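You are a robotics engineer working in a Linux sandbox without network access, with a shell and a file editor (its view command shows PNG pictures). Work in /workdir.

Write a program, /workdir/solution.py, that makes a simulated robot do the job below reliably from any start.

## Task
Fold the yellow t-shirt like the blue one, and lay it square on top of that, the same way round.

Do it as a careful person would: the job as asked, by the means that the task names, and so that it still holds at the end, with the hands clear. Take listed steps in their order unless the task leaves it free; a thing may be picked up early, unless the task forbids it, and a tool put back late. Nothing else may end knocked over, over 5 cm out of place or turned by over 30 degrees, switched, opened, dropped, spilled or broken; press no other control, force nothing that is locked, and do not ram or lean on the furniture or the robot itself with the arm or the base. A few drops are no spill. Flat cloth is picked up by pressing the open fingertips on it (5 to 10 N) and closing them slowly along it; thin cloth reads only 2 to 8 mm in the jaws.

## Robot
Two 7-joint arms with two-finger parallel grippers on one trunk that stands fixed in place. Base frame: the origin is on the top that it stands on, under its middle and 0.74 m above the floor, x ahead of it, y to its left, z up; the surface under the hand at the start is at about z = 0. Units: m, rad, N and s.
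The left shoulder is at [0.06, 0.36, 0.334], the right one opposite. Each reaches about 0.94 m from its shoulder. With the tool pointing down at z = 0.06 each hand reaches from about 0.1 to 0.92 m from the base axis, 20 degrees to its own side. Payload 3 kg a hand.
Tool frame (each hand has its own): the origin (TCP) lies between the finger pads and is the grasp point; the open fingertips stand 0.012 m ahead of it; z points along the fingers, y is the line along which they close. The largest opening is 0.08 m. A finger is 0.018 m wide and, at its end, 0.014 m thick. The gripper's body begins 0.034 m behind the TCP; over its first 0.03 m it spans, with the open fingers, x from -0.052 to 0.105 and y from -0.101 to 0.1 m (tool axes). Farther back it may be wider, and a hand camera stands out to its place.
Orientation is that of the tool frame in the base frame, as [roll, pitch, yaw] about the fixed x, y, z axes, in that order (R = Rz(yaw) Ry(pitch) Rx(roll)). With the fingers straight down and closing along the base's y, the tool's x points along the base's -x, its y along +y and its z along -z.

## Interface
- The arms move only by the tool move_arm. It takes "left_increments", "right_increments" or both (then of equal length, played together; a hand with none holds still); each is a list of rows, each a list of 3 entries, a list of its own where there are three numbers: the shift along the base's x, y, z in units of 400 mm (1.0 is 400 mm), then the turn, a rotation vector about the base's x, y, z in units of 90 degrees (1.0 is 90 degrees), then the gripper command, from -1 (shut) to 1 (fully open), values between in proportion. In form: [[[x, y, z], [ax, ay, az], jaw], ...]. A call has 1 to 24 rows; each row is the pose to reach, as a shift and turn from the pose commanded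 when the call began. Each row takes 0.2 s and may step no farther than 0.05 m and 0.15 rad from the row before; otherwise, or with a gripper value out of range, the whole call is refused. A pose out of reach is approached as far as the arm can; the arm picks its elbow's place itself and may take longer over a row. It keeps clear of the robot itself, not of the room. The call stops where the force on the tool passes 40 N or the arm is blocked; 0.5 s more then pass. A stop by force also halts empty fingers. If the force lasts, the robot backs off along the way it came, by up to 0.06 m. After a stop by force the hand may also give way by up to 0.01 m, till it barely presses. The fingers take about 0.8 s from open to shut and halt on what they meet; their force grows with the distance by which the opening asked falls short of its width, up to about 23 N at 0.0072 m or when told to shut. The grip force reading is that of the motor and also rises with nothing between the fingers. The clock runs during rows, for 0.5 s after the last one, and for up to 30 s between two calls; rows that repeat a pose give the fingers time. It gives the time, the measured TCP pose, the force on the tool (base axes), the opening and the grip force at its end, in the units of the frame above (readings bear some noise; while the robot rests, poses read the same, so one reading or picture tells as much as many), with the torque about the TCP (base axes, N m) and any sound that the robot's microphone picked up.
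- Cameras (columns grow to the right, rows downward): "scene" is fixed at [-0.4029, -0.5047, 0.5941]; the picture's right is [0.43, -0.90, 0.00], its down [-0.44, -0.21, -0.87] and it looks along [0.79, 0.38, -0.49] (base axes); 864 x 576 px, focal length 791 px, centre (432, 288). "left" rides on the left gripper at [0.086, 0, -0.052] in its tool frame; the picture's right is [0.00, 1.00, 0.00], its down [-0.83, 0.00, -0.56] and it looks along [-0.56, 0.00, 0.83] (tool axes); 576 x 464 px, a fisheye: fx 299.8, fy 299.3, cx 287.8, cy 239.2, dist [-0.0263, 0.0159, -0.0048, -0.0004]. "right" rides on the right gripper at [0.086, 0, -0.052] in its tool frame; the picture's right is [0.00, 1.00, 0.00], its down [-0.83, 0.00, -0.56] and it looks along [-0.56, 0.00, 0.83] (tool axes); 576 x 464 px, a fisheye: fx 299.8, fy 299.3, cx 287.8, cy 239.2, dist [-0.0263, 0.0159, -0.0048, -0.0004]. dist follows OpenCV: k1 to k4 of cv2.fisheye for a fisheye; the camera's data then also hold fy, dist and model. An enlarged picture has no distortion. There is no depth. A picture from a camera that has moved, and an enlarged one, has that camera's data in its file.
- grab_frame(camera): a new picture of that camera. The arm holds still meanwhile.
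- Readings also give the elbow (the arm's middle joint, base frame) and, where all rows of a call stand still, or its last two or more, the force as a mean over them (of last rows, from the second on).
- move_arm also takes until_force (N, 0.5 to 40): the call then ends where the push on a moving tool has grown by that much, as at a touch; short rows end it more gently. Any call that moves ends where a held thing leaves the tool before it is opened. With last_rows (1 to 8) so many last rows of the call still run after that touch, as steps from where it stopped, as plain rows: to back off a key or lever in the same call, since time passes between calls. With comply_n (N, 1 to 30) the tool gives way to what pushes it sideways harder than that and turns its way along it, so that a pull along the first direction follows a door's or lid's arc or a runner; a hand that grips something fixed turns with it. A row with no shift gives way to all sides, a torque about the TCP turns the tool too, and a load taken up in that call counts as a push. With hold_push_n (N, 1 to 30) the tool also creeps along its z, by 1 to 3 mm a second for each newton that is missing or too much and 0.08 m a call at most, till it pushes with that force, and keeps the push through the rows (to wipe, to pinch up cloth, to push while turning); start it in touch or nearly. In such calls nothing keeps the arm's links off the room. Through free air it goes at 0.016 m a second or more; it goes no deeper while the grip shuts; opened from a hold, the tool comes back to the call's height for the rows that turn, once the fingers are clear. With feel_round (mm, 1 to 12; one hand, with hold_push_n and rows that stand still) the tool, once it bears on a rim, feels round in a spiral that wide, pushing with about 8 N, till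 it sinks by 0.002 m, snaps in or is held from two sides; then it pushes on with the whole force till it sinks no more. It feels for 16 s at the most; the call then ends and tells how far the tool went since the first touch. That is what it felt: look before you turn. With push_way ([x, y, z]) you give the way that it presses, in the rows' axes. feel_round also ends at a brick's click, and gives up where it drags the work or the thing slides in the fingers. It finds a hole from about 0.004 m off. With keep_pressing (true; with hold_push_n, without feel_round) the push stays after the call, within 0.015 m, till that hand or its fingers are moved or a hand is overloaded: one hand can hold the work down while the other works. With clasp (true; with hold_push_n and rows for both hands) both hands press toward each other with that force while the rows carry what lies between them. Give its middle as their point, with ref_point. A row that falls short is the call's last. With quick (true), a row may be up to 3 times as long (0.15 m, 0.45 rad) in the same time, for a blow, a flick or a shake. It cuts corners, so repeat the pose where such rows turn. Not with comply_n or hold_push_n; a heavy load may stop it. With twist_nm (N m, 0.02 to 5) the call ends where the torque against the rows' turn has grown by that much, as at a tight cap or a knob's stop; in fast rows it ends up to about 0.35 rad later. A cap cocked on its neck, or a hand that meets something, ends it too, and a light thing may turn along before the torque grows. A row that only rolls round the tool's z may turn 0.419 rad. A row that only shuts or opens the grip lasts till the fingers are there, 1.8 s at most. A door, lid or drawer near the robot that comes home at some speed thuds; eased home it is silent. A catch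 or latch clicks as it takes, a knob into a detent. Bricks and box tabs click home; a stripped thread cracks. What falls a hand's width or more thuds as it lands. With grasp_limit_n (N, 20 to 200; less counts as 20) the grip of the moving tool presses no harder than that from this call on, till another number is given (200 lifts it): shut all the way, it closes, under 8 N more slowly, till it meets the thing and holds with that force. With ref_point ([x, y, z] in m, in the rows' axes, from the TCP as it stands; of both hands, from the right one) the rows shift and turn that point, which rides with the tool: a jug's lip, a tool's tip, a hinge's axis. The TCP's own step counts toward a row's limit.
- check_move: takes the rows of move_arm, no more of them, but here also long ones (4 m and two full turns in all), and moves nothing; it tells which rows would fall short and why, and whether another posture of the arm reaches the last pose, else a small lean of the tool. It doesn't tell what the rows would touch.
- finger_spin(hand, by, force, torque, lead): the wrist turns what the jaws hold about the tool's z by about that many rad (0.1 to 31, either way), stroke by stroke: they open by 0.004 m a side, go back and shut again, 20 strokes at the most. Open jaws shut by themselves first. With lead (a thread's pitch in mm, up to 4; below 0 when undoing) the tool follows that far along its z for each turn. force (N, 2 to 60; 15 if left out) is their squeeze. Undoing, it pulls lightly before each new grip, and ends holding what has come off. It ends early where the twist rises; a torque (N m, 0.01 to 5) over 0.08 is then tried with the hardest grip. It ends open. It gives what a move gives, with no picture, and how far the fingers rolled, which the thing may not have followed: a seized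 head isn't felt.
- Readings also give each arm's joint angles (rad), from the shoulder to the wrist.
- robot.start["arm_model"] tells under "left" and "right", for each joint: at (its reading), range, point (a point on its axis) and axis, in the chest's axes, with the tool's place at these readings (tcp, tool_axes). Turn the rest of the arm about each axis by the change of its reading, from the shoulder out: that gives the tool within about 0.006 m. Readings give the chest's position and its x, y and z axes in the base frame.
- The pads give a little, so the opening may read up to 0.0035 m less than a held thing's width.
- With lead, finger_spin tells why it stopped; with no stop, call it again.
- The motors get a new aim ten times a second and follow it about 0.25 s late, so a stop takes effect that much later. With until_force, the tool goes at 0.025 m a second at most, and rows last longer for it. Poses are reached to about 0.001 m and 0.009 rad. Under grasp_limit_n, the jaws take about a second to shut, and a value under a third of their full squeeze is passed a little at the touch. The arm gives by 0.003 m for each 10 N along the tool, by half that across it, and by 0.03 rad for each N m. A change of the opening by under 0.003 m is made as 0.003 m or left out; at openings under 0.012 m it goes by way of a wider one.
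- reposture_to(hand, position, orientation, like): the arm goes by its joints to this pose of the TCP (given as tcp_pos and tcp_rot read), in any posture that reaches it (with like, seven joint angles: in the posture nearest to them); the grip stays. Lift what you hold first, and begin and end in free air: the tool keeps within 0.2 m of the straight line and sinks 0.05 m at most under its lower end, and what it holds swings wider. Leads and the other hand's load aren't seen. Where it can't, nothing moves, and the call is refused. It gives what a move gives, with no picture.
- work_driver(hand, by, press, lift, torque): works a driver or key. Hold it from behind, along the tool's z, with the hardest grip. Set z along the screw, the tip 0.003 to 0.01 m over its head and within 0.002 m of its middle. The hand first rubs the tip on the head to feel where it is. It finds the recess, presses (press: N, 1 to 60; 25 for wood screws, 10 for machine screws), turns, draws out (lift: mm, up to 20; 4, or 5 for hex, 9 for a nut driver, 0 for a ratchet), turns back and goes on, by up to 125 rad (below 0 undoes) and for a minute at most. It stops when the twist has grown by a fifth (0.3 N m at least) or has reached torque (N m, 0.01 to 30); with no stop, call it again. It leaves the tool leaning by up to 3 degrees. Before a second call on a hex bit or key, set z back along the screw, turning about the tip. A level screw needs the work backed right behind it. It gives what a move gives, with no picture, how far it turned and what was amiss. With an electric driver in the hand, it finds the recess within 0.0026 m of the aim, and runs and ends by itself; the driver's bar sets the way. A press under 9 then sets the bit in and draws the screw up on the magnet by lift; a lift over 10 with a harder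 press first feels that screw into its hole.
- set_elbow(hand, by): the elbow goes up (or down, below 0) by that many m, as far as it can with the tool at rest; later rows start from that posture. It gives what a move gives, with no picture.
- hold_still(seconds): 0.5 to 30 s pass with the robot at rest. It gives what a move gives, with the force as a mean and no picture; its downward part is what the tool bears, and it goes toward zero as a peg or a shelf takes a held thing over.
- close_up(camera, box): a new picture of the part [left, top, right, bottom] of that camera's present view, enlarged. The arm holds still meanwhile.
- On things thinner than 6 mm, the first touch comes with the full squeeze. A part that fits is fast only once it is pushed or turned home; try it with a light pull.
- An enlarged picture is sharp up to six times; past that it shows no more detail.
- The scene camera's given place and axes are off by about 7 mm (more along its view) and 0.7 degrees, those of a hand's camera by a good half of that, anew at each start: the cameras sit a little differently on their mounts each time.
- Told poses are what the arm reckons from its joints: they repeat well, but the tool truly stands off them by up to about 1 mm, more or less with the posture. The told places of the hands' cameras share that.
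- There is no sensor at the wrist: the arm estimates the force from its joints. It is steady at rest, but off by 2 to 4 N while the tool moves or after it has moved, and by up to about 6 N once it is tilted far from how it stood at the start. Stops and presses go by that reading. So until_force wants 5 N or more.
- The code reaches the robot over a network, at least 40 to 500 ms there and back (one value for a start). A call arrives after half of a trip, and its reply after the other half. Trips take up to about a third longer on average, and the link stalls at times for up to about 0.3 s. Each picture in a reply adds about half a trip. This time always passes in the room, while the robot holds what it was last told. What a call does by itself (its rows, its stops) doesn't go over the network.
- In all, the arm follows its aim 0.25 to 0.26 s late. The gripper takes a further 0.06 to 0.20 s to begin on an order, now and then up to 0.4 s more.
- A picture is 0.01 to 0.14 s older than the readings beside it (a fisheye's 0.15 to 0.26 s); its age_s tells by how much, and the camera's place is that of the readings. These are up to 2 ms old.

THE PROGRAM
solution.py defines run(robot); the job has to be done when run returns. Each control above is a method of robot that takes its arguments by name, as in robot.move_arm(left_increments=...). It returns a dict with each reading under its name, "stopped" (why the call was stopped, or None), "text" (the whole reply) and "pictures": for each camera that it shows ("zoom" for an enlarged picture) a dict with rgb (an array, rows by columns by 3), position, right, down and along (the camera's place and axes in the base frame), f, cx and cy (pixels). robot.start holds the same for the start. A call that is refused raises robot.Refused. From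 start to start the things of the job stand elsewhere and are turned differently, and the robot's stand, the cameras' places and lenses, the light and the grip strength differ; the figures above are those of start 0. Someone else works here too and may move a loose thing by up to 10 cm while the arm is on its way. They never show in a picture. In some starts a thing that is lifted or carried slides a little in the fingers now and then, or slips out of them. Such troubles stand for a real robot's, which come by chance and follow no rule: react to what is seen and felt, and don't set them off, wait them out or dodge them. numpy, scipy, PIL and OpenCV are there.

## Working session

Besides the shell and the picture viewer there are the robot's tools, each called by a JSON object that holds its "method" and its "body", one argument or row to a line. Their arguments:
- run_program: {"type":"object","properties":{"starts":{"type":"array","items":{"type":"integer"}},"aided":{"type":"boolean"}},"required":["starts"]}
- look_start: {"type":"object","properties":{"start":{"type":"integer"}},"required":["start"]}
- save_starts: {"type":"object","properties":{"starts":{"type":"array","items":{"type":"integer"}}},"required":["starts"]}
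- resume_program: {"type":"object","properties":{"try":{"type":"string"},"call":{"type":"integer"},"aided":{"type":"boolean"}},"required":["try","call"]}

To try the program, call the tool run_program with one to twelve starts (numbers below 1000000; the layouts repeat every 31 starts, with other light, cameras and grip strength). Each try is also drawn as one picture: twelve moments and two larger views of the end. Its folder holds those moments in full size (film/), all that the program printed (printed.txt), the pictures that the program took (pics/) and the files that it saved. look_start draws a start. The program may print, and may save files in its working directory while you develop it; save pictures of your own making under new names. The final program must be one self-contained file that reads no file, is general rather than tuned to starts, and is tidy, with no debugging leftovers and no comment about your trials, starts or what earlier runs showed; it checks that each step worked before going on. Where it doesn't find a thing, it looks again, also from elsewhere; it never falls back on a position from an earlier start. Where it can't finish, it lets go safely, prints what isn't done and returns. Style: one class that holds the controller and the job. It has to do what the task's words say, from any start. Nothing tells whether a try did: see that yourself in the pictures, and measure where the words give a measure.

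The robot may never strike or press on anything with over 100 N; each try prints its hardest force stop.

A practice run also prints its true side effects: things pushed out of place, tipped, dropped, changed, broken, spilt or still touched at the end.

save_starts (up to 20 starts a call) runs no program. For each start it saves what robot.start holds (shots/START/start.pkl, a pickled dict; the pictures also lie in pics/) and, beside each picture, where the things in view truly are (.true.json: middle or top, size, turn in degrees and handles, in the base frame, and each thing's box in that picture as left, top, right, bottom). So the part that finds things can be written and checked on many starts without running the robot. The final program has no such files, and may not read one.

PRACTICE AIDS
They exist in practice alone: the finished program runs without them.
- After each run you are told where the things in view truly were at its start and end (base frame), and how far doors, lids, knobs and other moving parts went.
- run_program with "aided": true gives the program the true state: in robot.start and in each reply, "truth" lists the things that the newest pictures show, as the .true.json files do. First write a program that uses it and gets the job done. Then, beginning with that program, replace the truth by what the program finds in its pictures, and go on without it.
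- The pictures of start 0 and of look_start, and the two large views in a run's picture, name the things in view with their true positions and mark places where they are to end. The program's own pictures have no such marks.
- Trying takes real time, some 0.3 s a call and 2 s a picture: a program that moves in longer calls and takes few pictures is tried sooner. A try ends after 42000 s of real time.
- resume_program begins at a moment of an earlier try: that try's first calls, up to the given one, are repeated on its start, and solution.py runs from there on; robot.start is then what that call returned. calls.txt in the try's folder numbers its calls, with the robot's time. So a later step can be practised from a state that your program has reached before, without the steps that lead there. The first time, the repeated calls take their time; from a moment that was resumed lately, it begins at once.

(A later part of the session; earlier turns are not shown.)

```bash
cd /workdir; ls; wc -l src/*.py; cat src/00_head.py src/10_arm.py
```

```text
__pycache__
dev
pics
runs
shots
solution.py
src
start0
tmp
  119 src/00_head.py
  188 src/10_arm.py
  109 src/20_sight.py
  117 src/25_shirt.py
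  257 src/30_cloth.py
  390 src/40_job.py
 1180 total
"""Shake out a crumpled t-shirt, fold it like the blue one and lay it on that pile."""
from collections import namedtuple
from itertools import product

import cv2
import numpy as np
from scipy import ndimage
from scipy.optimize import least_squares
from scipy.spatial.transform import Rotation

HANDS = ("left", "right")
SIDE = {"left": 1.0, "right": -1.0}
OTHER = {"left": "right", "right": "left"}

# The right arm with all joints at zero, from its shoulder; the left one is its mirror image.
SHOULDER = np.array([0.06, -0.36, 0.334])
JOINT_POINTS = np.array([[0, 0, 0], [0, 0, 0], [0, 0, 0.316], [0.0825, 0, 0.316], [0, 0, 0.7], [0, 0, 0.7],
                         [-0.088, 0, 0.907]])
JOINT_LOW = np.array([-2.7, -1.6, -2.7, 0.75, -2.7, -0.4, -3.5])
JOINT_HIGH = np.array([2.7, 1.6, 2.7, 2.93, 2.7, 3.0, 1.95])
# Balls that cover an arm: the joint that carries each, its offset from that joint's point, its radius.
BALLS = np.array([
    [0, 0, 0, -0.27, 0.09], [0, 0, 0, -0.13, 0.065], [0, 0, 0.065, 0, 0.065], [0, 0, -0.065, 0, 0.065],
    [1, 0, 0, 0.11, 0.075], [1, 0, 0, 0.21, 0.062], [2, 0.0825, 0.06, 0, 0.062], [2, 0.0825, -0.06, 0, 0.062],
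    [3, -0.0825, 0, 0.09, 0.062], [4, 0, 0, -0.2, 0.068], [4, 0, 0, -0.1, 0.085], [4, 0, 0.075, -0.01, 0.052],
    [4, 0, -0.075, -0.01, 0.052], [5, 0, 0, 0, 0.055], [5, -0.088, 0, -0.015, 0.055], [6, 0, 0, -0.135, 0.06],
    [6, 0, 0.068, -0.067, 0.04], [6, 0, -0.068, -0.067, 0.04], [6, -0.012, 0, -0.06, 0.042],
    [6, 0.086, 0, -0.056, 0.027], [6, 0, 0, -0.012, 0.024]])
TRUNK_BALLS, WRIST_BALLS, HAND_BALLS = slice(0, 5), slice(11, None), slice(16, 20)
MAST = np.array([-0.04, 0.0])
TIP = 0.012
FINGERS_DOWN = np.diag([-1.0, 1.0, -1.0])

# How dearly a hand's yaw, tilt and roll may depart from those asked.
LOOSE, HOLDING, PINCHING, AIMING = (0.1, 0.4, 0.4), (1.5, 1.0, 1.0), (2.0, 2.0, 60.0), (2.0, 10.0, 10.0)

# The grid of all top views, and the heights of the floor and of the pile's top.
CELL = 0.002
MAP = np.stack(np.meshgrid(np.arange(0.0, 0.72, CELL), np.arange(-1.0, 1.0, CELL), indexing="ij"), 2)
FLOOR, PILE_TOP = -0.74, 0.04

# The flat shirt, as depth below the collar's tips and distance from the middle line.
LENGTH = 0.405
COLLAR = np.array([[0.014, 0.059], [0.0, 0.05], [0.012, 0.0], [0.0, -0.05], [0.014, -0.059]])
SHOULDER_SEAM, ARMPIT = np.array([0.04, 0.126]), np.array([0.18, 0.138])
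SLEEVE_EDGES = np.array([[0.015, 0.038], [0.072, 0.092]])
NECKLINE = ((0.062, 0.045), (0.079, 0.059))

# The folded shirt's width between the creases at its collar end and at its hem.
WIDTHS = (0.182, 0.172)

# A folded shirt, with the heading of its collar end; a flat one, with the axes of its depth and side as rows of frame.
Box = namedtuple("Box", "middle heading length width")
Lie = namedtuple("Lie", "collar frame shape corners error")
# A pinch: where, the line along which the jaws close, their gap, the height under the cloth, and whether the finger
# at the back of that line keeps its place.
Grip = namedtuple("Grip", "place out gap level anchored", defaults=(0.0, True))


def unit(v):
    v = np.asarray(v, float)
    return v / (np.linalg.norm(v) + 1e-12)


def heading(v):
    return float(np.arctan2(v[1], v[0]))


def along(angle):
    return np.array([np.cos(angle), np.sin(angle)])


def left_of(v):
    return v[..., ::-1] * [-1, 1]


def axes_of(angle):
    """The matrix that turns level vectors by that angle."""
    return np.column_stack([along(angle), along(angle + np.pi / 2)])


def wrap(angle):
    return (angle + np.pi) % (2 * np.pi) - np.pi


def tool_axes(angles):
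    """The tool's axes for yaw, tilt (about the closing line) and roll; all zero is fingers down, camera behind."""
    angles = np.asarray(angles, float)
    turns = Rotation.from_euler("ZYX", angles.reshape(-1, 3)).as_matrix()
    return (turns @ FINGERS_DOWN).reshape(angles.shape + (3,))


class Trouble(Exception):
    """A step did not go as meant; it is tried again from a fresh look."""


class Mess(Trouble):
    """The shirt is not in the shape that a step needs; it has to be shaken out anew."""


class NoWay(Trouble):
    """A planned move is not safe, and nothing has moved."""


class ShirtFolder:
    """The controller of both arms and the job. A pose is x, y, z, yaw, tilt, roll and the jaws' opening."""

    def __init__(self, robot):
        self.robot = robot
        self.state = robot.start
        self.pose = {}
        self.opening = {h: 0.08 for h in HANDS}
        self.walls = np.array([-0.21, 0.62, -0.56, 0.56])
        self.table = self.room = self.pile = self.shirt_at = self.collar = None
        self.chance = np.random.default_rng(0)
        self.read(robot.start)

    def trace(self, *words, **things):
        pass

    # ------------------------------------------------------------------ moving

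    def read(self, reply):
        """Take over a reply's readings, with each yaw counted as the wrist has wound it."""
        self.state = reply
        for h in HANDS:
            place, joints = np.array(reply[h + "_tcp_pos"], float), reply[h + "_joint angles"]
            axes = Rotation.from_euler("xyz", reply[h + "_tcp_rot"]).as_matrix()
            angles = Rotation.from_matrix(axes @ FINGERS_DOWN).as_euler("ZYX")
            wound = heading(place[:2] - self.shoulder(h)) + SIDE[h] * joints[6]
            angles[0] = wound + wrap(angles[0] - wound)
            self.pose[h] = np.r_[place, angles, self.opening[h]]
        return reply

    @staticmethod
    def shoulder(hand):
        return SHOULDER[:2] * [1, -SIDE[hand]]

    def send(self, rows, **options):
        """One call of move_arm through the poses rows[hand]."""
        for h, poses in rows.items():
            shifts = (poses[:, :3] - self.pose[h][:3]) / 0.4
            turns = Rotation.from_matrix(tool_axes(poses[:, 3:6]) @ tool_axes(self.pose[h][3:6]).T).as_rotvec()
            jaws = np.clip(poses[:, 6] / 0.04 - 1, -1, 1)
            options[h + "_increments"] = [[s.tolist(), (t / (np.pi / 2)).tolist(), float(j)]
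                                          for s, t, j in zip(shifts, turns, jaws)]
            self.opening[h] = float(poses[-1, 6])
        return self.read(self.robot.move_arm(**options))

    def follow(self, route, step=0.045):
        """Move through the poses route[hand], both hands in step; step is the way per row, for each leg."""
        chains = {h: np.vstack([self.pose[h], poses]) for h, poses in route.items()}
        legs = np.abs(np.diff(np.stack(list(chains.values())), axis=1))
        counts = np.maximum(np.linalg.norm(legs[..., :3], axis=2) / step, legs[..., 3:6].sum(2) / 0.14).max(0)
        rows = {h: self.spread(chain, np.ceil(counts + 1e-6).astype(int)) for h, chain in chains.items()}
        total = len(next(iter(rows.values())))
        for part in np.array_split(np.arange(total), -(-total // 24)):
            reply = self.send({h: poses[part] for h, poses in rows.items()})
            if reply["stopped"]:
                raise Trouble(reply["stopped"])
            if any(np.linalg.norm(self.pose[h][:3] - rows[h][part[-1], :3]) > 0.02 for h in rows):
                self.trace("short", [line for line in reply["text"].splitlines() if "reach" in line])
                raise Trouble("a hand fell short of its way")

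    @staticmethod
    def spread(chain, counts):
        """The poses along a chain (second last axis) with counts[i] steps on leg i."""
        legs = np.repeat(np.arange(len(counts)), counts)
        share = np.concatenate([np.arange(1, n + 1) / n for n in counts])[:, None]
        return chain[..., legs, :] * (1 - share) + chain[..., legs + 1, :] * share

    # ---------------------------------------------------------------- planning

    @staticmethod
    def links(joints):
        """Each joint's point and axes for a batch of right-arm postures; the last point is the TCP."""
        x, y, z = (np.tile(axis, (len(joints), 1)) for axis in np.eye(3))
        point, points, frames = np.tile(SHOULDER, (len(joints), 1)), [], []
        for i, (dx, _, dz) in enumerate(np.diff(JOINT_POINTS, axis=0, prepend=0)):
            point = point + dx * x + dz * z
            c, s = np.cos(joints[:, i:i + 1]), np.sin(joints[:, i:i + 1])
            if i % 2:
                x, z = c * x - s * z, s * x + c * z
            else:
                x, y = c * x + s * y, c * y - s * x
            points.append(point)
            frames.append(np.stack([x, y, z], 2))
        return np.stack(points, 1), np.stack(frames, 1)

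    def foresee(self, hand, poses):
        """The joints, the balls and the tool's lag as the arm follows each of a batch of ways by least motion."""
        flip = -SIDE[hand]
        places, axes = poses[..., :3] * [1, flip, 1], tool_axes(poses[..., 3:6] * [flip, 1, flip])
        joints = np.tile(self.state[hand + "_joint angles"], (len(poses), 1))
        points, frames = self.links(joints)
        carrier, way = BALLS[:, 0].astype(int), []
        for i in range(poses.shape[1]):
            hinges = frames[:, np.arange(7), :, [2, 1, 2, 1, 2, 1, 2]].swapaxes(0, 1)
            slope = np.concatenate([np.cross(hinges, points[:, 6:] - points), hinges], 2)
            turn = axes[:, i] @ frames[:, 6].swapaxes(1, 2)
            twist = (turn - turn.swapaxes(1, 2))[:, [2, 0, 1], [1, 2, 0]] / 2
            miss = np.concatenate([places[:, i] - points[:, 6], twist], 1)[..., None]
            joints = joints + (slope @ np.linalg.solve(slope.swapaxes(1, 2) @ slope + 2e-4 * np.eye(6), miss))[..., 0]
            points, frames = self.links(joints)
            balls = points[:, carrier] + (frames[:, carrier] * BALLS[:, None, 1:4]).sum(3)
            way.append((joints, balls * [1, flip, 1], np.linalg.norm(places[:, i] - points[:, 6], axis=1)))
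        return [np.stack(part, 1) for part in zip(*way)]

    def faults(self, ways):
        """How far, in metres, each step of a batch of ways comes within the margins of each kind of danger."""
        def gaps(a, b, radii_a, radii_b):
            squares = (a * a).sum(3)[..., None] + (b * b).sum(3)[..., None, :] - 2 * a @ b.swapaxes(2, 3)
            return (np.sqrt(np.abs(squares)) - radii_b).min(3) - radii_a

        radii, found, bodies = BALLS[:, 4], [], []
        for h in HANDS:
            if h not in ways:
                bodies.append(self.foresee(h, self.pose[h][None, None])[1])
                continue
            joints, balls, lag = self.foresee(h, ways[h])
            x, y, z = np.moveaxis(balls, 3, 0)
            ground = np.clip(PILE_TOP - self.beyond(self.pile, balls[..., :2]), 0, PILE_TOP) if self.pile else 0
            room = np.minimum.reduce([x - self.walls[0], self.walls[1] - x, y - self.walls[2], self.walls[3] - y])
            found += [0.15 * np.maximum(JOINT_LOW - joints, joints - JOINT_HIGH), lag[..., None] - 0.006,
                      2 * (radii - room)[..., 4:], radii + 0.055 - np.hypot(x - MAST[0], y - MAST[1]),
                      radii + 0.075 - np.linalg.norm(balls - [0, 0, 0.06], axis=3),
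                      np.maximum(radii + 0.008 - z, radii + ground - z)[..., HAND_BALLS],
                      0.025 - gaps(balls[:, :, WRIST_BALLS], balls[:, :, TRUNK_BALLS], radii[WRIST_BALLS],
                                   radii[TRUNK_BALLS])]
            bodies.append(balls)
        found.append(0.02 - gaps(*bodies, radii, radii))
        return np.stack([np.linalg.norm(np.maximum(f, 0), axis=2) for f in found], 2)

    def leanings(self, route, weights):
        """First guesses at the hands' turns: none, wrists drawn back into easy reach, and wrists leaning apart too."""
        guesses = np.zeros((3,) + weights.shape)
        for i, (h, poses) in enumerate(route.items()):
            arm = poses[:, :2] - self.shoulder(h)
            radius = np.linalg.norm(arm, axis=1, keepdims=True)
            span = np.hypot(radius - 0.088, poses[:, 2:3] - 0.127)
            gap = poses[:, :2] - route.get(OTHER[h], poses)[:, :2]
            reaching = arm / radius * (np.clip(span, 0.27, 0.68) - span) / 0.2
            parting = 2 * gap * (np.linalg.norm(gap, axis=1, keepdims=True) < 0.22)
            for guess, lean in zip(guesses[1:], (reaching, reaching + parting)):
                ahead = along(poses[:, 3]).T
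                guess[i, :, 1] = 1.2 * (lean * ahead).sum(1)
                guess[i, :, 2] = -(lean * left_of(ahead)).sum(1) * (weights[i, :, 2] < 20)
        return guesses

    def ease(self, route, stiffness, rounds):
        """Turn the hands of a route as little as keeps the arms clear; gives route, cost and worst fault."""
        hands = list(route)
        chains = np.stack([np.vstack([self.pose[h], route[h]]) for h in hands])
        legs = np.abs(np.diff(chains, axis=1))
        lengths = np.linalg.norm(legs[..., :3], axis=2)
        counts = np.ceil(np.maximum(lengths / 0.05, legs[..., 3:6].sum(2) / 0.25).max(0) + 1e-6).astype(int)
        weights = np.array([stiffness[h] for h in hands], float)
        steady = 0.08 / (lengths[:, 1:, None] + 0.02)
        present = self.faults({h: self.pose[h][None, None] for h in hands})

        def errors(turns):
            tried = np.repeat(chains[None], len(turns), 0)
            tried[:, :, 1:, 3:6] += turns
            faults = self.faults({h: self.spread(tried[:, i], counts) for i, h in enumerate(hands)})
            faults = np.maximum(faults - present * 0.7 ** np.arange(faults.shape[1])[:, None], 0)
            parts = (turns * weights, np.diff(turns, axis=2) * steady, 80 * faults)
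            return np.concatenate([p.reshape(len(turns), -1) for p in parts], 1), faults.max((1, 2)), tried

        guesses = self.leanings(route, weights)
        found = errors(guesses)
        best = np.argmin((found[0] ** 2).sum(1))
        turns, (error, worst, tried) = guesses[best], (part[best] for part in found)
        nudges = 0.02 * np.eye(turns.size).reshape((-1,) + turns.shape)
        for _ in range(rounds):
            if worst < 0.001 and not turns.any():
                break
            slope = (errors(turns + nudges)[0] - error) / 0.02
            moves = np.array([np.linalg.solve(slope @ slope.T + damping * np.eye(turns.size), -slope @ error)
                              for damping in (0.01, 0.3, 2, 10, 60, 400)])
            options = turns + np.clip(moves, -0.5, 0.5).reshape((-1,) + turns.shape)
            found = errors(options)
            best = np.argmin((found[0] ** 2).sum(1))
            gain = error @ error - found[0][best] @ found[0][best]
            if gain > 0:
                turns, (error, worst, tried) = options[best], (part[best] for part in found)
            if gain < 0.02 * (error @ error):
                break
        return {h: tried[i, 1:] for i, h in enumerate(hands)}, error @ error + 0.004 * counts.sum(), worst

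    def plan(self, route, stiffness, detour=False):
        """The cost and the best form of a route; with a detour to its start, the hands may be turned by half turns."""
        route = {h: np.array(poses, float) for h, poses in route.items()}
        choices = []
        for h, poses in route.items():
            arm = np.arctan2(*(poses[:, :2] - self.shoulder(h)).T[::-1])
            middle = np.mean(arm - poses[:, 3]) - 0.78 * SIDE[h]
            choices.append(sorted(np.pi * np.arange(-6, 7), key=lambda turn: abs(turn - middle))[:2] if detour else [0.0])
        variants = [{h: poses + turn * np.eye(7)[3] for (h, poses), turn in zip(route.items(), choice)}
                    for choice in product(*choices)]
        if detour:
            variants = [{h: np.vstack([self.between(h, self.pose[h], poses[0]), poses]) for h, poses in variant.items()}
                        for variant in variants]
        if len(variants) > 2:
            variants = sorted(variants, key=lambda variant: self.ease(variant, stiffness, 2)[1])[:2]
        best, cost, worst = min((self.ease(variant, stiffness, 10) for variant in variants), key=lambda r: r[1])
        self.trace("plan", cost=cost, worst=worst)
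        return (cost if worst < 0.02 else np.inf), best
```

```bash
cd /workdir; cat src/20_sight.py src/25_shirt.py
```

```text
    # ------------------------------------------------------------------ seeing

    def photo(self, hand):
        return self.robot.grab_frame(camera=hand)["pictures"][hand]

    @staticmethod
    def sample(picture, points):
        """The picture's colours at a sheet of points in the base frame; black where it does not show them."""
        x, y, z = ((points - picture["position"]) @ np.array(picture[axis]) for axis in ("right", "down", "along"))
        radius = np.hypot(x, y) + 1e-9
        angle = np.minimum(np.arctan2(radius, z), 1.5)
        if picture.get("model") == "fisheye":
            bent = angle * np.polyval(np.r_[picture["dist"][::-1], 1], angle ** 2) + 9 * (angle > 1.0)
        else:
            bent = np.tan(angle)
        u = picture["cx"] - 0.5 + picture["f"] * bent * x / radius
        v = picture["cy"] - 0.5 + picture.get("fy", picture["f"]) * bent * y / radius
        return cv2.remap(picture["rgb"], u.astype(np.float32), v.astype(np.float32), cv2.INTER_LINEAR)

    def top_view(self, picture, height):
        """The picture as a map of the level plane at that height."""
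        return self.sample(picture, np.dstack([MAP, np.full(MAP.shape[:2], height)]))

    @staticmethod
    def tints(image):
        """Redness, yellowness and brightness, as logarithms so that shade does not change the first two."""
        red, green, blue = np.moveaxis(np.log(cv2.GaussianBlur(image.astype(np.float32), (0, 0), 0.7) + 4), 2, 0)
        return red - green, green - blue, green

    @staticmethod
    def largest(mask):
        """The largest patch of a mask, without its holes."""
        labels, count = ndimage.label(ndimage.binary_opening(mask, iterations=1))
        if not count:
            return labels > 0
        return ndimage.binary_fill_holes(labels == 1 + np.argmax(np.bincount(labels.ravel())[1:]))

    def yellow(self, image):
        redness, yellowness, _ = self.tints(image)
        core = self.largest((yellowness > 0.72) & (redness < 0.5))
        if core.sum() < 100:
            return core & False
        return self.largest((yellowness > np.median(yellowness[core]) - 0.33) & (redness < 0.55)
                            & ndimage.binary_dilation(core, iterations=10))

    def blue(self, image):
        redness, yellowness, _ = self.tints(image)
        return self.largest((redness < -0.15) & (yellowness < -0.02) & (redness + yellowness < -0.35))

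    def map_table(self, pictures):
        """Find the table's edges, the walls beyond them and the room left between the things on it."""
        view = np.where(MAP[..., 1:] > 0, *(self.top_view(pictures[h], 0.0) for h in HANDS))
        redness, _, brightness = self.tints(view)
        x, y = MAP[:, 0, 0], MAP[0, :, 1]
        shirt = ndimage.binary_dilation(self.yellow(view), iterations=5)
        for h in HANDS:
            half = SIDE[h] * y > 0
            redness[:, half] -= np.median(redness[np.ix_((x > 0.15) & (x < 0.45), half & (np.abs(y) < 0.45))])
        wood = (np.abs(ndimage.uniform_filter(redness, 5)) < 0.085) & (brightness > 2.5)
        top = wood | shirt | ndimage.binary_dilation(self.blue(view), iterations=12)

        def edge(places, share, start):
            beyond = places[(places > start) & (share < 0.4)]
            return beyond.min() if beyond.size else places.max()

        far = edge(x, top[:, np.abs(y) < 0.45].mean(1), 0.3)
        across = top[(x > 0.15) & (x < far - 0.02)].mean(0)
        left, right = edge(y, across, 0.4), -edge(-y, across, 0.4)
        self.table = np.array([far, right, left])
        front = 1.0 if self.floor_shows(pictures, far) else far
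        self.walls = np.array([min(far - 0.725, -0.2), front, right - 0.02, left + 0.02])
        inside = (x < far - 0.01)[:, None] & (y > right + 0.01) & (y < left - 0.01)
        things = ndimage.binary_opening(inside & ~wood & ~shirt, iterations=4)
        self.room = ndimage.distance_transform_edt(~things & (self.beyond(self.pile, MAP) > 0)) * CELL

    def room_at(self, points):
        """How far points on the table are from the nearest thing."""
        return ndimage.map_coordinates(self.room, ((np.atleast_2d(points) - MAP[0, 0]) / CELL).T, order=0, mode="nearest")

    def floor_shows(self, pictures, far):
        """Whether both cameras see the same floor beyond the table's far edge, so that no wall stands there."""
        eye = np.mean([pictures[h]["position"] for h in HANDS], 0)
        start = eye[0] + (far + 0.015 - eye[0]) * (eye[2] - FLOOR) / eye[2]
        floor = np.stack(np.meshgrid(start + np.arange(0, 0.26, 0.004), np.arange(-0.6, 0.6, 0.004), FLOOR,
                                     indexing="ij"), 3)[:, :, 0]
        grains = []
        for h in HANDS:
            brightness = self.tints(self.sample(pictures[h], floor))[2]
            grains.append(np.clip(brightness - cv2.GaussianBlur(brightness, (0, 0), 4), -0.05, 0.05))
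        match = cv2.matchTemplate(grains[0], grains[1][8:-8, 8:-8], cv2.TM_CCOEFF_NORMED).max()
        self.trace("floor", match=match)
        return match > 0.22

    def find_pile(self, picture):
        """The blue shirt, whose collar end is the one with seams; None unless all of it shows."""
        view = self.top_view(picture, PILE_TOP)
        mask = ndimage.binary_opening(self.blue(view), iterations=5)
        if mask.sum() * CELL ** 2 < 0.028:
            return None
        _, sides, angle = cv2.minAreaRect(MAP[mask].astype(np.float32))
        box = self.fit_box(mask, np.radians(angle + 90 * (sides[1] > sides[0])))
        brightness = self.tints(view)[2]
        lines = np.maximum(cv2.GaussianBlur(brightness, (0, 0), 3) - cv2.GaussianBlur(brightness, (0, 0), 1), 0)
        ahead, aside = np.moveaxis((MAP - box.middle) @ axes_of(box.heading), 2, 0)
        ends = [np.mean(lines[(np.abs(way * ahead - box.length / 2 + 0.05) < 0.025) & (np.abs(aside) < 0.045)] ** 2)
                for way in (1, -1)]
        self.trace("pile", ends=np.sqrt(ends))
        return box._replace(heading=wrap(box.heading + np.pi * (ends[1] > ends[0])))

    # ----------------------------------------------------------- reading shapes

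    @staticmethod
    def outline(mask):
        """The points round a patch, in order and about 4 mm apart."""
        contour = max(cv2.findContours(mask.astype(np.uint8), cv2.RETR_EXTERNAL, cv2.CHAIN_APPROX_NONE)[0], key=len)
        return MAP[contour[::2, 0, 1], contour[::2, 0, 0]]

    @staticmethod
    def tip_of(mask, way):
        """The point of a patch that lies farthest along a way, and the way in which the patch points there."""
        points = MAP[mask]
        tip = points[np.argmax(points @ way)]
        return tip, unit(tip - points[np.linalg.norm(points - tip, axis=1) < 0.05].mean(0))

    @staticmethod
    def distances(points, corners):
        """From each point to the nearest side of a polygon."""
        sides = np.roll(corners, -1, 0) - corners
        offsets = points[:, None] - corners
        share = np.clip((offsets * sides).sum(2) / ((sides * sides).sum(1) + 1e-12), 0, 1)
        return np.linalg.norm(offsets - share[..., None] * sides, axis=2).min(1)

    @staticmethod
    def far_sleeve(far_pit, swing, sleeve):
        """The outline, as depth and side, from the far armpit round the sleeve and along the collar."""
        shoulder, armpit = SHOULDER_SEAM + [0, far_pit - ARMPIT[1]], np.array([ARMPIT[0], far_pit])
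        cuff = [root + sleeve * axes_of(swing) @ edge for root, edge in zip((armpit, shoulder), SLEEVE_EDGES)]
        return [armpit, *cuff, shoulder, *COLLAR]

    def fit_outline(self, mask, outline, usual, leeway, slant):
        """The outline(*shape), lying across in front of the robot with its neck either way, that best matches a patch."""
        rim, usual, leeway = self.outline(mask)[::2], np.array(usual), np.array(leeway)
        apart = ndimage.distance_transform_edt(mask == ndimage.binary_erosion(mask)) * CELL
        model = outline(*usual)
        counts = np.ceil(np.linalg.norm(np.roll(model, -1, 0) - model, axis=1) / 0.03).astype(int)

        def frame(angle, side):
            return axes_of(angle).T * [[1], [side]]

        def placed(values, side):
            corners = values[:2] + outline(*values[3:]) @ frame(values[2], side)
            return corners, self.spread(np.vstack([corners, corners[:1]]), counts)

        def misses(values, side):
            corners, marks = placed(values, side)
            back = ndimage.map_coordinates(apart, ((marks - MAP[0, 0]) / CELL).T, order=1, mode="nearest")
            return np.r_[self.distances(rim, corners), back, 0.005 * (values[3:] - usual) / leeway]

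        fits = []
        for side, turn, shift in product((1, -1), (-0.25, 0.0, 0.25), (0.0, 0.02)):
            start = np.r_[0, 0, turn - side * (np.pi / 2 + slant), usual]
            start[:2] = rim.mean(0) - placed(start, side)[1].mean(0) + [shift, 0]
            fits.append((least_squares(misses, start, args=(side,), loss="soft_l1", f_scale=0.003, max_nfev=12,
                                       x_scale=np.r_[0.02, 0.02, 0.1, leeway]), side))
        fit, side = min(fits, key=lambda f: f[0].cost)
        self.trace("fits", costs=np.array([1e3 * min(f.cost for f, s in fits if s == k) for k in (1, -1)]))
        return Lie(fit.x[:2], frame(fit.x[2], side), fit.x[3:], placed(fit.x, side)[0],
                   np.sqrt(np.mean(fit.fun[:len(rim)] ** 2)))

    def fit_slanting(self, mask):
        """The shirt lying doubled along the line from its near cuff to its far hem corner."""
        def outline(hem_depth, hem_side, cuff_depth, cuff_side, swing, sleeve):
            return np.array([(hem_depth, hem_side), *self.far_sleeve(ARMPIT[1], swing, sleeve),
                             SHOULDER_SEAM * [1, -1], (cuff_depth, cuff_side)])

        return self.fit_outline(mask, outline, (LENGTH, ARMPIT[1], 0.12, -0.21, 0.0, 1.0),
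                                (0.02, 0.02, 0.02, 0.02, 0.2, 0.2), 0.85)

    def fit_flat(self, mask):
        """The shirt lying flat with its near side folded in."""
        def outline(near_top, near_hem, far_pit, far_hem, near_length, far_length, swing, sleeve):
            shoulder = np.interp(near_top, (COLLAR[0, 1], SHOULDER_SEAM[1]), (COLLAR[0, 0], SHOULDER_SEAM[0]))
            return np.array([(near_length, -near_hem), (far_length, far_hem), *self.far_sleeve(far_pit, swing, sleeve),
                             (shoulder, -near_top)])

        return self.fit_outline(mask, outline, (0.1, 0.1, ARMPIT[1], ARMPIT[1], LENGTH, LENGTH, 0.0, 1.0),
                                (0.03, 0.04, 0.012, 0.025, 0.02, 0.02, 0.2, 0.4), 0.0)

    def neckline(self, picture, collar, frame, height, arc=(-1.25, 1.25)):
        """How clearly the deep front neckline shows at a collar whose depth and side run along frame's rows."""
        grid = np.stack(np.meshgrid(np.arange(-0.03, 0.13, 0.001), np.arange(-0.1, 0.1, 0.001), indexing="ij"), 2)
        image = self.sample(picture, np.dstack([collar + grid @ frame, np.full(grid.shape[:2], height)]))
        brightness = np.log(image.astype(np.float32).mean(2) + 4)
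        dd, dn, nn = (ndimage.gaussian_filter(brightness, 2.0, order) for order in ((2, 0), (1, 1), (0, 2)))
        shifts = np.stack(np.meshgrid(np.arange(-20, 21), np.arange(-20, 21)), 2).reshape(-1, 1, 2)
        angles = np.linspace(*arc, 40)
        scores = []
        for deep, wide in NECKLINE:
            line = np.column_stack([0.012 + (deep - 0.012) * np.cos(angles), wide * np.sin(angles)])
            d, n = (normal := np.array([wide * np.cos(angles), (deep - 0.012) * np.sin(angles)])) / np.hypot(*normal)
            cells = tuple(np.moveaxis(np.round((line - grid[0, 0]) / 0.001).astype(int) + shifts, 2, 0))
            scores.append(np.clip(d * d * dd[cells] + 2 * d * n * dn[cells] + n * n * nn[cells], -0.004, 0.004).mean(1))
        score = np.mean(scores, 0) / 0.004
        return score.max(), shifts[np.argmax(score), 0] * 0.001

    def fit_box(self, mask, collar):
        """The rectangle that best matches a folded shirt whose collar end has about that heading."""
        rim = self.outline(mask)
        angle = np.radians(cv2.minAreaRect(rim.astype(np.float32))[2])
        angle = collar + (angle - collar + np.pi / 4) % (np.pi / 2) - np.pi / 4
        spans = np.ptp(np.percentile(MAP[mask] @ axes_of(angle), [2, 98], axis=0), axis=0)
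        fit = least_squares(lambda v: self.beyond(Box(v[:2], *v[2:]), rim), np.r_[MAP[mask].mean(0), angle, spans],
                            loss="soft_l1", f_scale=0.003, x_scale=[1, 1, 10, 1, 1])
        return Box(fit.x[:2], *fit.x[2:])

    @staticmethod
    def beyond(box, points):
        """How far points lie outside a rectangle; below zero inside."""
        return (np.abs((points - box.middle) @ axes_of(box.heading)) - [box.length / 2, box.width / 2]).max(-1)

    @staticmethod
    def rim_of(box):
        """The corners and the sides' middles of a rectangle, in order."""
        shares = np.array([[1, 1], [0, 1], [-1, 1], [-1, 0], [-1, -1], [0, -1], [1, -1], [1, 0]]) / 2
        return box.middle + shares * [box.length, box.width] @ axes_of(box.heading).T
```

```bash
cd /workdir; cat src/30_cloth.py
```

```text
    # ------------------------------------------------------------ hands at work

    def at(self, hand, place, height, yaw=None, tilt=0.0, opening=None):
        """A pose for a hand; yaw and opening stay as they are unless given."""
        now = self.pose[hand]
        return np.array([*place[:2], height, now[3] if yaw is None else yaw, tilt, 0.0,
                         now[6] if opening is None else opening])

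    def go(self, route, stiffness, step=0.045):
        """Plan and follow a route whose poses have the same stiffness for both hands."""
        self.follow(self.clear([(route, stiffness)]), step)

    def clear(self, options, detour=False):
        """The planned form of the first easy one of some routes, or else of the easiest."""
        least, best = np.inf, None
        for route, stiffness in options:
            cost, eased = self.plan(route, {h: stiffness for h in route}, detour)
            if cost < least:
                least, best = cost, eased
            if least < 1.2 * len(route) ** 2:
                break
        if best is None:
            raise NoWay("no clear way for the arms")
        return best

    def reach(self, hand, place):
        """How awkward a place on the table is for a hand: 0 where it is neither too near nor too far."""
        radius = np.linalg.norm(np.asarray(place) - self.shoulder(hand), axis=-1)
        crowding = 0.24 - np.linalg.norm(np.asarray(place) - self.shoulder(OTHER[hand]), axis=-1)
        return np.maximum(0, np.maximum.reduce([0.33 - radius, radius - 0.77, crowding]))

    def between(self, hand, first, last):
        """A pose halfway between two, turned much like the lower one, that keeps away from the hand's shoulder."""
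        pose = (first + last) / 2
        pose[3] += 0.35 * (last[3] - first[3]) * np.sign(first[2] - last[2])
        arm = pose[:2] - self.shoulder(hand)
        pose[:2] += unit(arm) * max(0, 0.4 - np.linalg.norm(arm))
        return pose

    def park(self, over=None):
        """Raise both hands to look down, each at its half of the table or one of them at a place; gives that hand."""
        low, high = self.walls[2:] + [0.16, -0.16]
        places, near = {h: (0.38, 0.34 * SIDE[h]) for h in HANDS}, None
        if over is not None:
            near = HANDS[int(over[1] < np.clip(0, low + 0.42, high - 0.42))]
            places[near] = (np.clip(over[0] + 0.03, 0.36, 0.42), np.clip(over[1], low, high))
            places[OTHER[near]] = (0.38, -SIDE[near] * max(0.34, 0.42 - SIDE[near] * over[1]))
        route = {}
        for h, pose in self.pose.items():
            risen = np.r_[pose[:2], max(pose[2], min(pose[2] + 0.05, 0.14)), pose[3:]]
            end = self.at(h, places[h], 0.52, yaw=0.0, tilt=0.35, opening=0.08)
            if np.abs(end - pose).max() > 0.025:
                route[h] = [risen, self.between(h, risen, end), end]
        stiffness = [HOLDING, LOOSE, AIMING]
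        options = [(route, stiffness)]
        if len(route) == 2:
            options += [({h: poses[:1] * 2 + poses[1:] if h == late else poses + poses[-1:] for h, poses in route.items()},
                         [HOLDING, LOOSE, LOOSE, AIMING]) for late in HANDS]
        if route:
            self.follow(self.clear(options))
        for h in HANDS:
            if abs(self.state[h + "_joint angles"][2]) > 0.5:
                self.straighten(h, self.pose[h])
        return near

    def straighten(self, hand, pose):
        """Go to a pose by the joints, with the elbow upright."""
        turn = heading(pose[:2] - self.shoulder(hand)) * -SIDE[hand]
        orientation = Rotation.from_matrix(tool_axes(pose[3:6])).as_euler("xyz")
        try:
            self.read(self.robot.reposture_to(hand=hand, position=pose[:3].tolist(), orientation=orientation.tolist(),
                                              like=[turn, -0.4, 0, 2.0, 0, 2.0, turn]))
        except self.robot.Refused:
            pass

    def approach(self, options, sliding=False):
        """The route for the best of some options, each of them the hands' grips and ways onward (x, y, z, turn)."""
        routes = []
        for grips, ways in options:
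            route = {}
            for h, grip in grips.items():
                yaw = heading(grip.out) + np.pi / 2
                route[h] = [self.at(h, grip.place, height, yaw, opening=grip.gap)
                            for height in (max(grip.level, PILE_TOP) + 0.05, grip.level + TIP + 0.004)]
                route[h] += [self.at(h, row, row[2], yaw + row[3], opening=grip.gap * sliding) for row in ways.get(h, ())]
            routes.append((route, [LOOSE, HOLDING, PINCHING] + [PINCHING if sliding else HOLDING] * (len(route[h]) - 2)))
        try:
            return self.clear(routes, detour=True)
        except NoWay:
            if any(self.holds(h) for h in HANDS):
                raise
            self.park()
            return self.clear(routes, detour=True)

    def press(self, route, push=7.0):
        """Go down an approach, and lower the open fingertips till they bear on the cloth."""
        self.follow({h: poses[:2] for h, poses in route.items()})
        idle = {h: self.state[h + "_ft_force"][2] for h in route}
        shares = np.linspace(0, 1, 7)[1:, None]
        goals = {h: poses[2] + [0, 0, 0.002, 0, 0, 0, 0] for h, poses in route.items()}
        touched = self.send({h: self.pose[h] + shares * (goals[h] - self.pose[h]) for h in route}, until_force=8)["stopped"]
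        if max(self.pose[h][2] - goals[h][2] for h in route) > 0.016:
            raise Trouble("something stands under a hand")
        drops = {h: 0.001 if touched else 0.0048 for h in route}
        for _ in range(8):
            self.send({h: self.pose[h] - np.outer([0.6, 1.0], [0, 0, drop, 0, 0, 0, 0]) for h, drop in drops.items()})
            pushes = {h: self.state[h + "_ft_force"][2] - idle[h] for h in route}
            self.trace("press", z=np.array([self.pose[h][2] for h in route]) * 1000, push=np.array(list(pushes.values())))
            drops = {h: np.clip((push - now) * 0.0003, -0.003, 0.003) for h, now in pushes.items()
                     if not 0.7 * push <= now <= 1.6 * push}
            if not drops:
                return

    def either_hand(self, grip, way):
        """The options for one hand's work, the hand that reaches better first."""
        places = np.vstack([grip.place, way[:, :2]])
        hands = sorted(HANDS, key=lambda h: self.reach(h, places).max() - 0.02 * SIDE[h] * places[:, 1].mean())
        return [({h: grip}, {h: way}) for h in hands]

    def take(self, *options):
        """Pinch the cloth as in the best of the options; gives the poses of the ways onward."""
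        route = self.approach(options)
        grips = next(grips for grips, _ in options if grips.keys() == route.keys()
                     and all(np.allclose(grips[h].place, route[h][1, :2]) for h in grips))
        self.press(route)
        rows, share = {}, np.array([0.2, 0.4, 0.6, 0.8, 1.0, 1.0])
        for h, grip in grips.items():
            rows[h] = np.tile(self.pose[h], (len(share), 1))
            rows[h][:, 6] *= 1 - share
            rows[h][:, :2] -= np.outer(np.minimum(share, 0.85) * (grip.gap / 2 if grip.anchored else 0.003), grip.out)
        if self.send(rows)["stopped"]:
            self.release(grips, 0.0)
        self.trace("pinched")
        if not all(self.holds(h) for h in grips):
            raise Trouble("a pinch came up empty")
        return {h: poses[3:] for h, poses in route.items()}

    def slide(self, box, goal, level, push):
        """Set a hand's open fingertips on the folded shirt, and slide and turn it from where it lies to a goal."""
        turn, options = wrap(goal.heading - box.heading), []
        for h, shift in product(HANDS, (0.0, 0.025, 0.05, -0.03)):
            offset = shift * unit((box.middle + goal.middle) / 2 - self.shoulder(h))
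            way = np.array([(*(box.middle + share * (goal.middle - box.middle) + axes_of((share - 0.5) * turn) @ offset),
                             level + TIP + 0.002, share * turn) for share in np.linspace(0, 1, 4)])
            arm = min(way[:, :2] - self.shoulder(h), key=np.linalg.norm)
            grip = Grip(way[0, :2], along(heading(arm) + (np.pi - turn) / 2), 0.08, level)
            options.append((self.reach(h, way[:, :2]).max() + 0.3 * abs(shift), {h: grip}, {h: way[1:]}))
        route = self.approach([option[1:] for option in sorted(options, key=lambda option: option[0])[:5]], sliding=True)
        self.press(route, push)
        for h, poses in route.items():
            poses[:, 2] = self.pose[h][2]
            self.follow({h: poses[3:]}, 0.022)
        self.trace("state")
        self.shirt_at = goal.middle

    def holds(self, hand):
        return self.opening[hand] == 0 and 0.0008 < self.state[hand + "_width"] < 0.025

    def release(self, hands, opening=0.04):
        self.send({h: np.r_[self.pose[h][:6], opening][None] for h in hands})

    @staticmethod
    def and_off(way):
        """A way with one more row, 4 cm on and 3 cm up, for the hand to leave by."""
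        way = np.array(way)
        return np.vstack([way, way[-1] + [*(0.04 * unit(way[-1, :2] - way[-3, :2])), 0.03, 0]])

    def put(self, route, step=0.025):
        """Follow a route, and open the jaws on its last leg, so that the pinched edge falls forward."""
        self.follow({h: poses[:-1] for h, poses in route.items()}, step)
        shares = np.tile([0, 0, 0.1, 0.45, 0.8, 1.0], (7, 1)).T
        shares[:, 2] **= 3
        rows = {h: self.pose[h] + shares * np.clip(poses[-1] - poses[-2], -0.15, 0.15) for h, poses in route.items()}
        self.send({h: np.column_stack([poses[:, :6], np.full(len(poses), 0.025)]) for h, poses in rows.items()})

    def let_go(self):
        """Bring whatever hangs from the hands down to the table, and open them."""
        high = sorted((h for h in HANDS if self.holds(h) and self.pose[h][2] > 0.1), key=lambda h: abs(self.pose[h][1]))
        for h in HANDS:
            if self.opening[h] < 0.02 and h not in high[:1]:
                self.release([h])
        for h in high[:1]:
            spot = self.free_spot()
            try:
                self.go({h: [self.at(h, spot, max(self.pose[h][2], 0.3)), self.at(h, spot - [0.04, 0], 0.08)]}, [LOOSE] * 2)
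            except Trouble:
                pass
            self.shirt_at = self.pose[h][:2]
            self.release([h])

    def free_spot(self):
        """A free place on the table that both hands reach well."""
        spots = np.column_stack([np.full(41, 0.38), np.linspace(-0.2, 0.2, 41)])
        return spots[np.argmax(np.minimum(self.room_at(spots), 0.15) - 0.2 * np.abs(spots[:, 1]))]

    def stretch(self):
        """Draw the hands apart till the cloth between them is taut; gives their distance without the stretch."""
        hand = min(HANDS, key=lambda h: abs(self.pose[h][1]))
        way = unit(self.pose[hand][:3] - self.pose[OTHER[hand]][:3])
        reply = self.send({hand: self.pose[hand] + np.outer(np.arange(1, 9) * 0.02, np.r_[way, 0, 0, 0, 0])},
                          until_force=5)
        self.trace("state", span=np.linalg.norm(self.pose["left"][:3] - self.pose["right"][:3]))
        if not (reply["stopped"] and all(self.holds(h) for h in HANDS)):
            raise Trouble("the cloth did not come taut")
        return 0.92 * np.linalg.norm(self.pose["left"][:3] - self.pose["right"][:3])

    def find_spot(self, span, cloth, wanted=()):
        """Where to lay cloth held by two hands: their middle and the heading in which it trails away from them.

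        cloth lists its points, and wanted those that both hands should reach, as distance outward and to the left."""
        x, y, angle = (g.ravel() for g in np.meshgrid(np.arange(0.16, 0.4, 0.01), np.arange(-0.6, 0.6, 0.01),
                                                      np.arange(-0.3, 0.31, 0.1)))
        out = along(angle).T

        def place(outward, left):
            return np.column_stack([x, y]) + outward * out + left * left_of(out)

        cost = 0.02 * np.abs(angle) + 0.01 * np.abs(y) - 0.1 * np.minimum(x, 0.3)
        far, right, left = self.table
        for point in cloth:
            points = place(*point)
            loose = point[0] > 0.25 and self.walls[1] > far + 0.1
            cost += np.maximum(0, 0.035 - self.room_at(points))
            cost += np.maximum(0, points[:, 0] - far + 0.03) * (0.3 if loose else 1.5)
        for h in HANDS:
            end, start = (place(outward, SIDE[h] * span / 2) for outward in (0.02, 0.32))
            near, wide = (np.linalg.norm(points - self.shoulder(h), axis=1) for points in (end, start))
            cost += 0.3 * self.reach(h, end) + np.maximum(0, 0.25 - near) + 0.5 * np.maximum(0, wide - 0.72)
            cost += 0.3 * np.maximum(0, start[:, 0] - self.walls[1] + 0.1)
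            cost += 2 * np.maximum(0, np.maximum(end[:, 1] - left, right - end[:, 1]) + 0.09)
            cost += sum(0.4 * self.reach(h, place(*point)) for point in wanted)
        best = np.argmin(cost)
        self.trace("spot", x=x[best], y=y[best], angle=angle[best], cost=cost[best])
        return np.array([x[best], y[best]]), angle[best]

    def laying(self, spot, span, depth, turn):
        """The hands' way, as rows of x, y, z, turn, that hangs cloth free and trails it onto the table at a spot."""
        middle, angle = spot
        first = min(depth + 0.06, self.walls[1] - 0.08 - middle[0] - abs(np.sin(angle)) * span / 2)
        stations = [(first - 0.02, depth + 0.07), (first, depth + 0.01), (first - 0.07, depth - 0.035), (0.05, 0.04),
                    (0.02, 0.018)]
        return {h: [(*(middle + axes_of(angle) @ [outward, SIDE[h] * span / 2]), height, turn)
                    for outward, height in stations] for h in HANDS}

    def lay(self, spot, span, depth):
        """Lay down what the two hands hold, and let go."""
        turn = wrap(spot[1] + np.pi / 2 - heading(self.pose["left"][:2] - self.pose["right"][:2]))
        way = self.laying(spot, span, depth, turn)
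        route = {h: [self.at(h, row, row[2], self.pose[h][3] + row[3]) for row in way[h]] for h in HANDS}
        self.set_down(self.clear([(route, [stiffness] * 5) for stiffness in (HOLDING, LOOSE)]))

    def set_down(self, route):
        self.follow({h: poses[:-4] for h, poses in route.items()}, 0.04)
        self.trace("hanging")
        self.follow({h: poses[-4:] for h, poses in route.items()}, 0.03)
        self.release(route)
```

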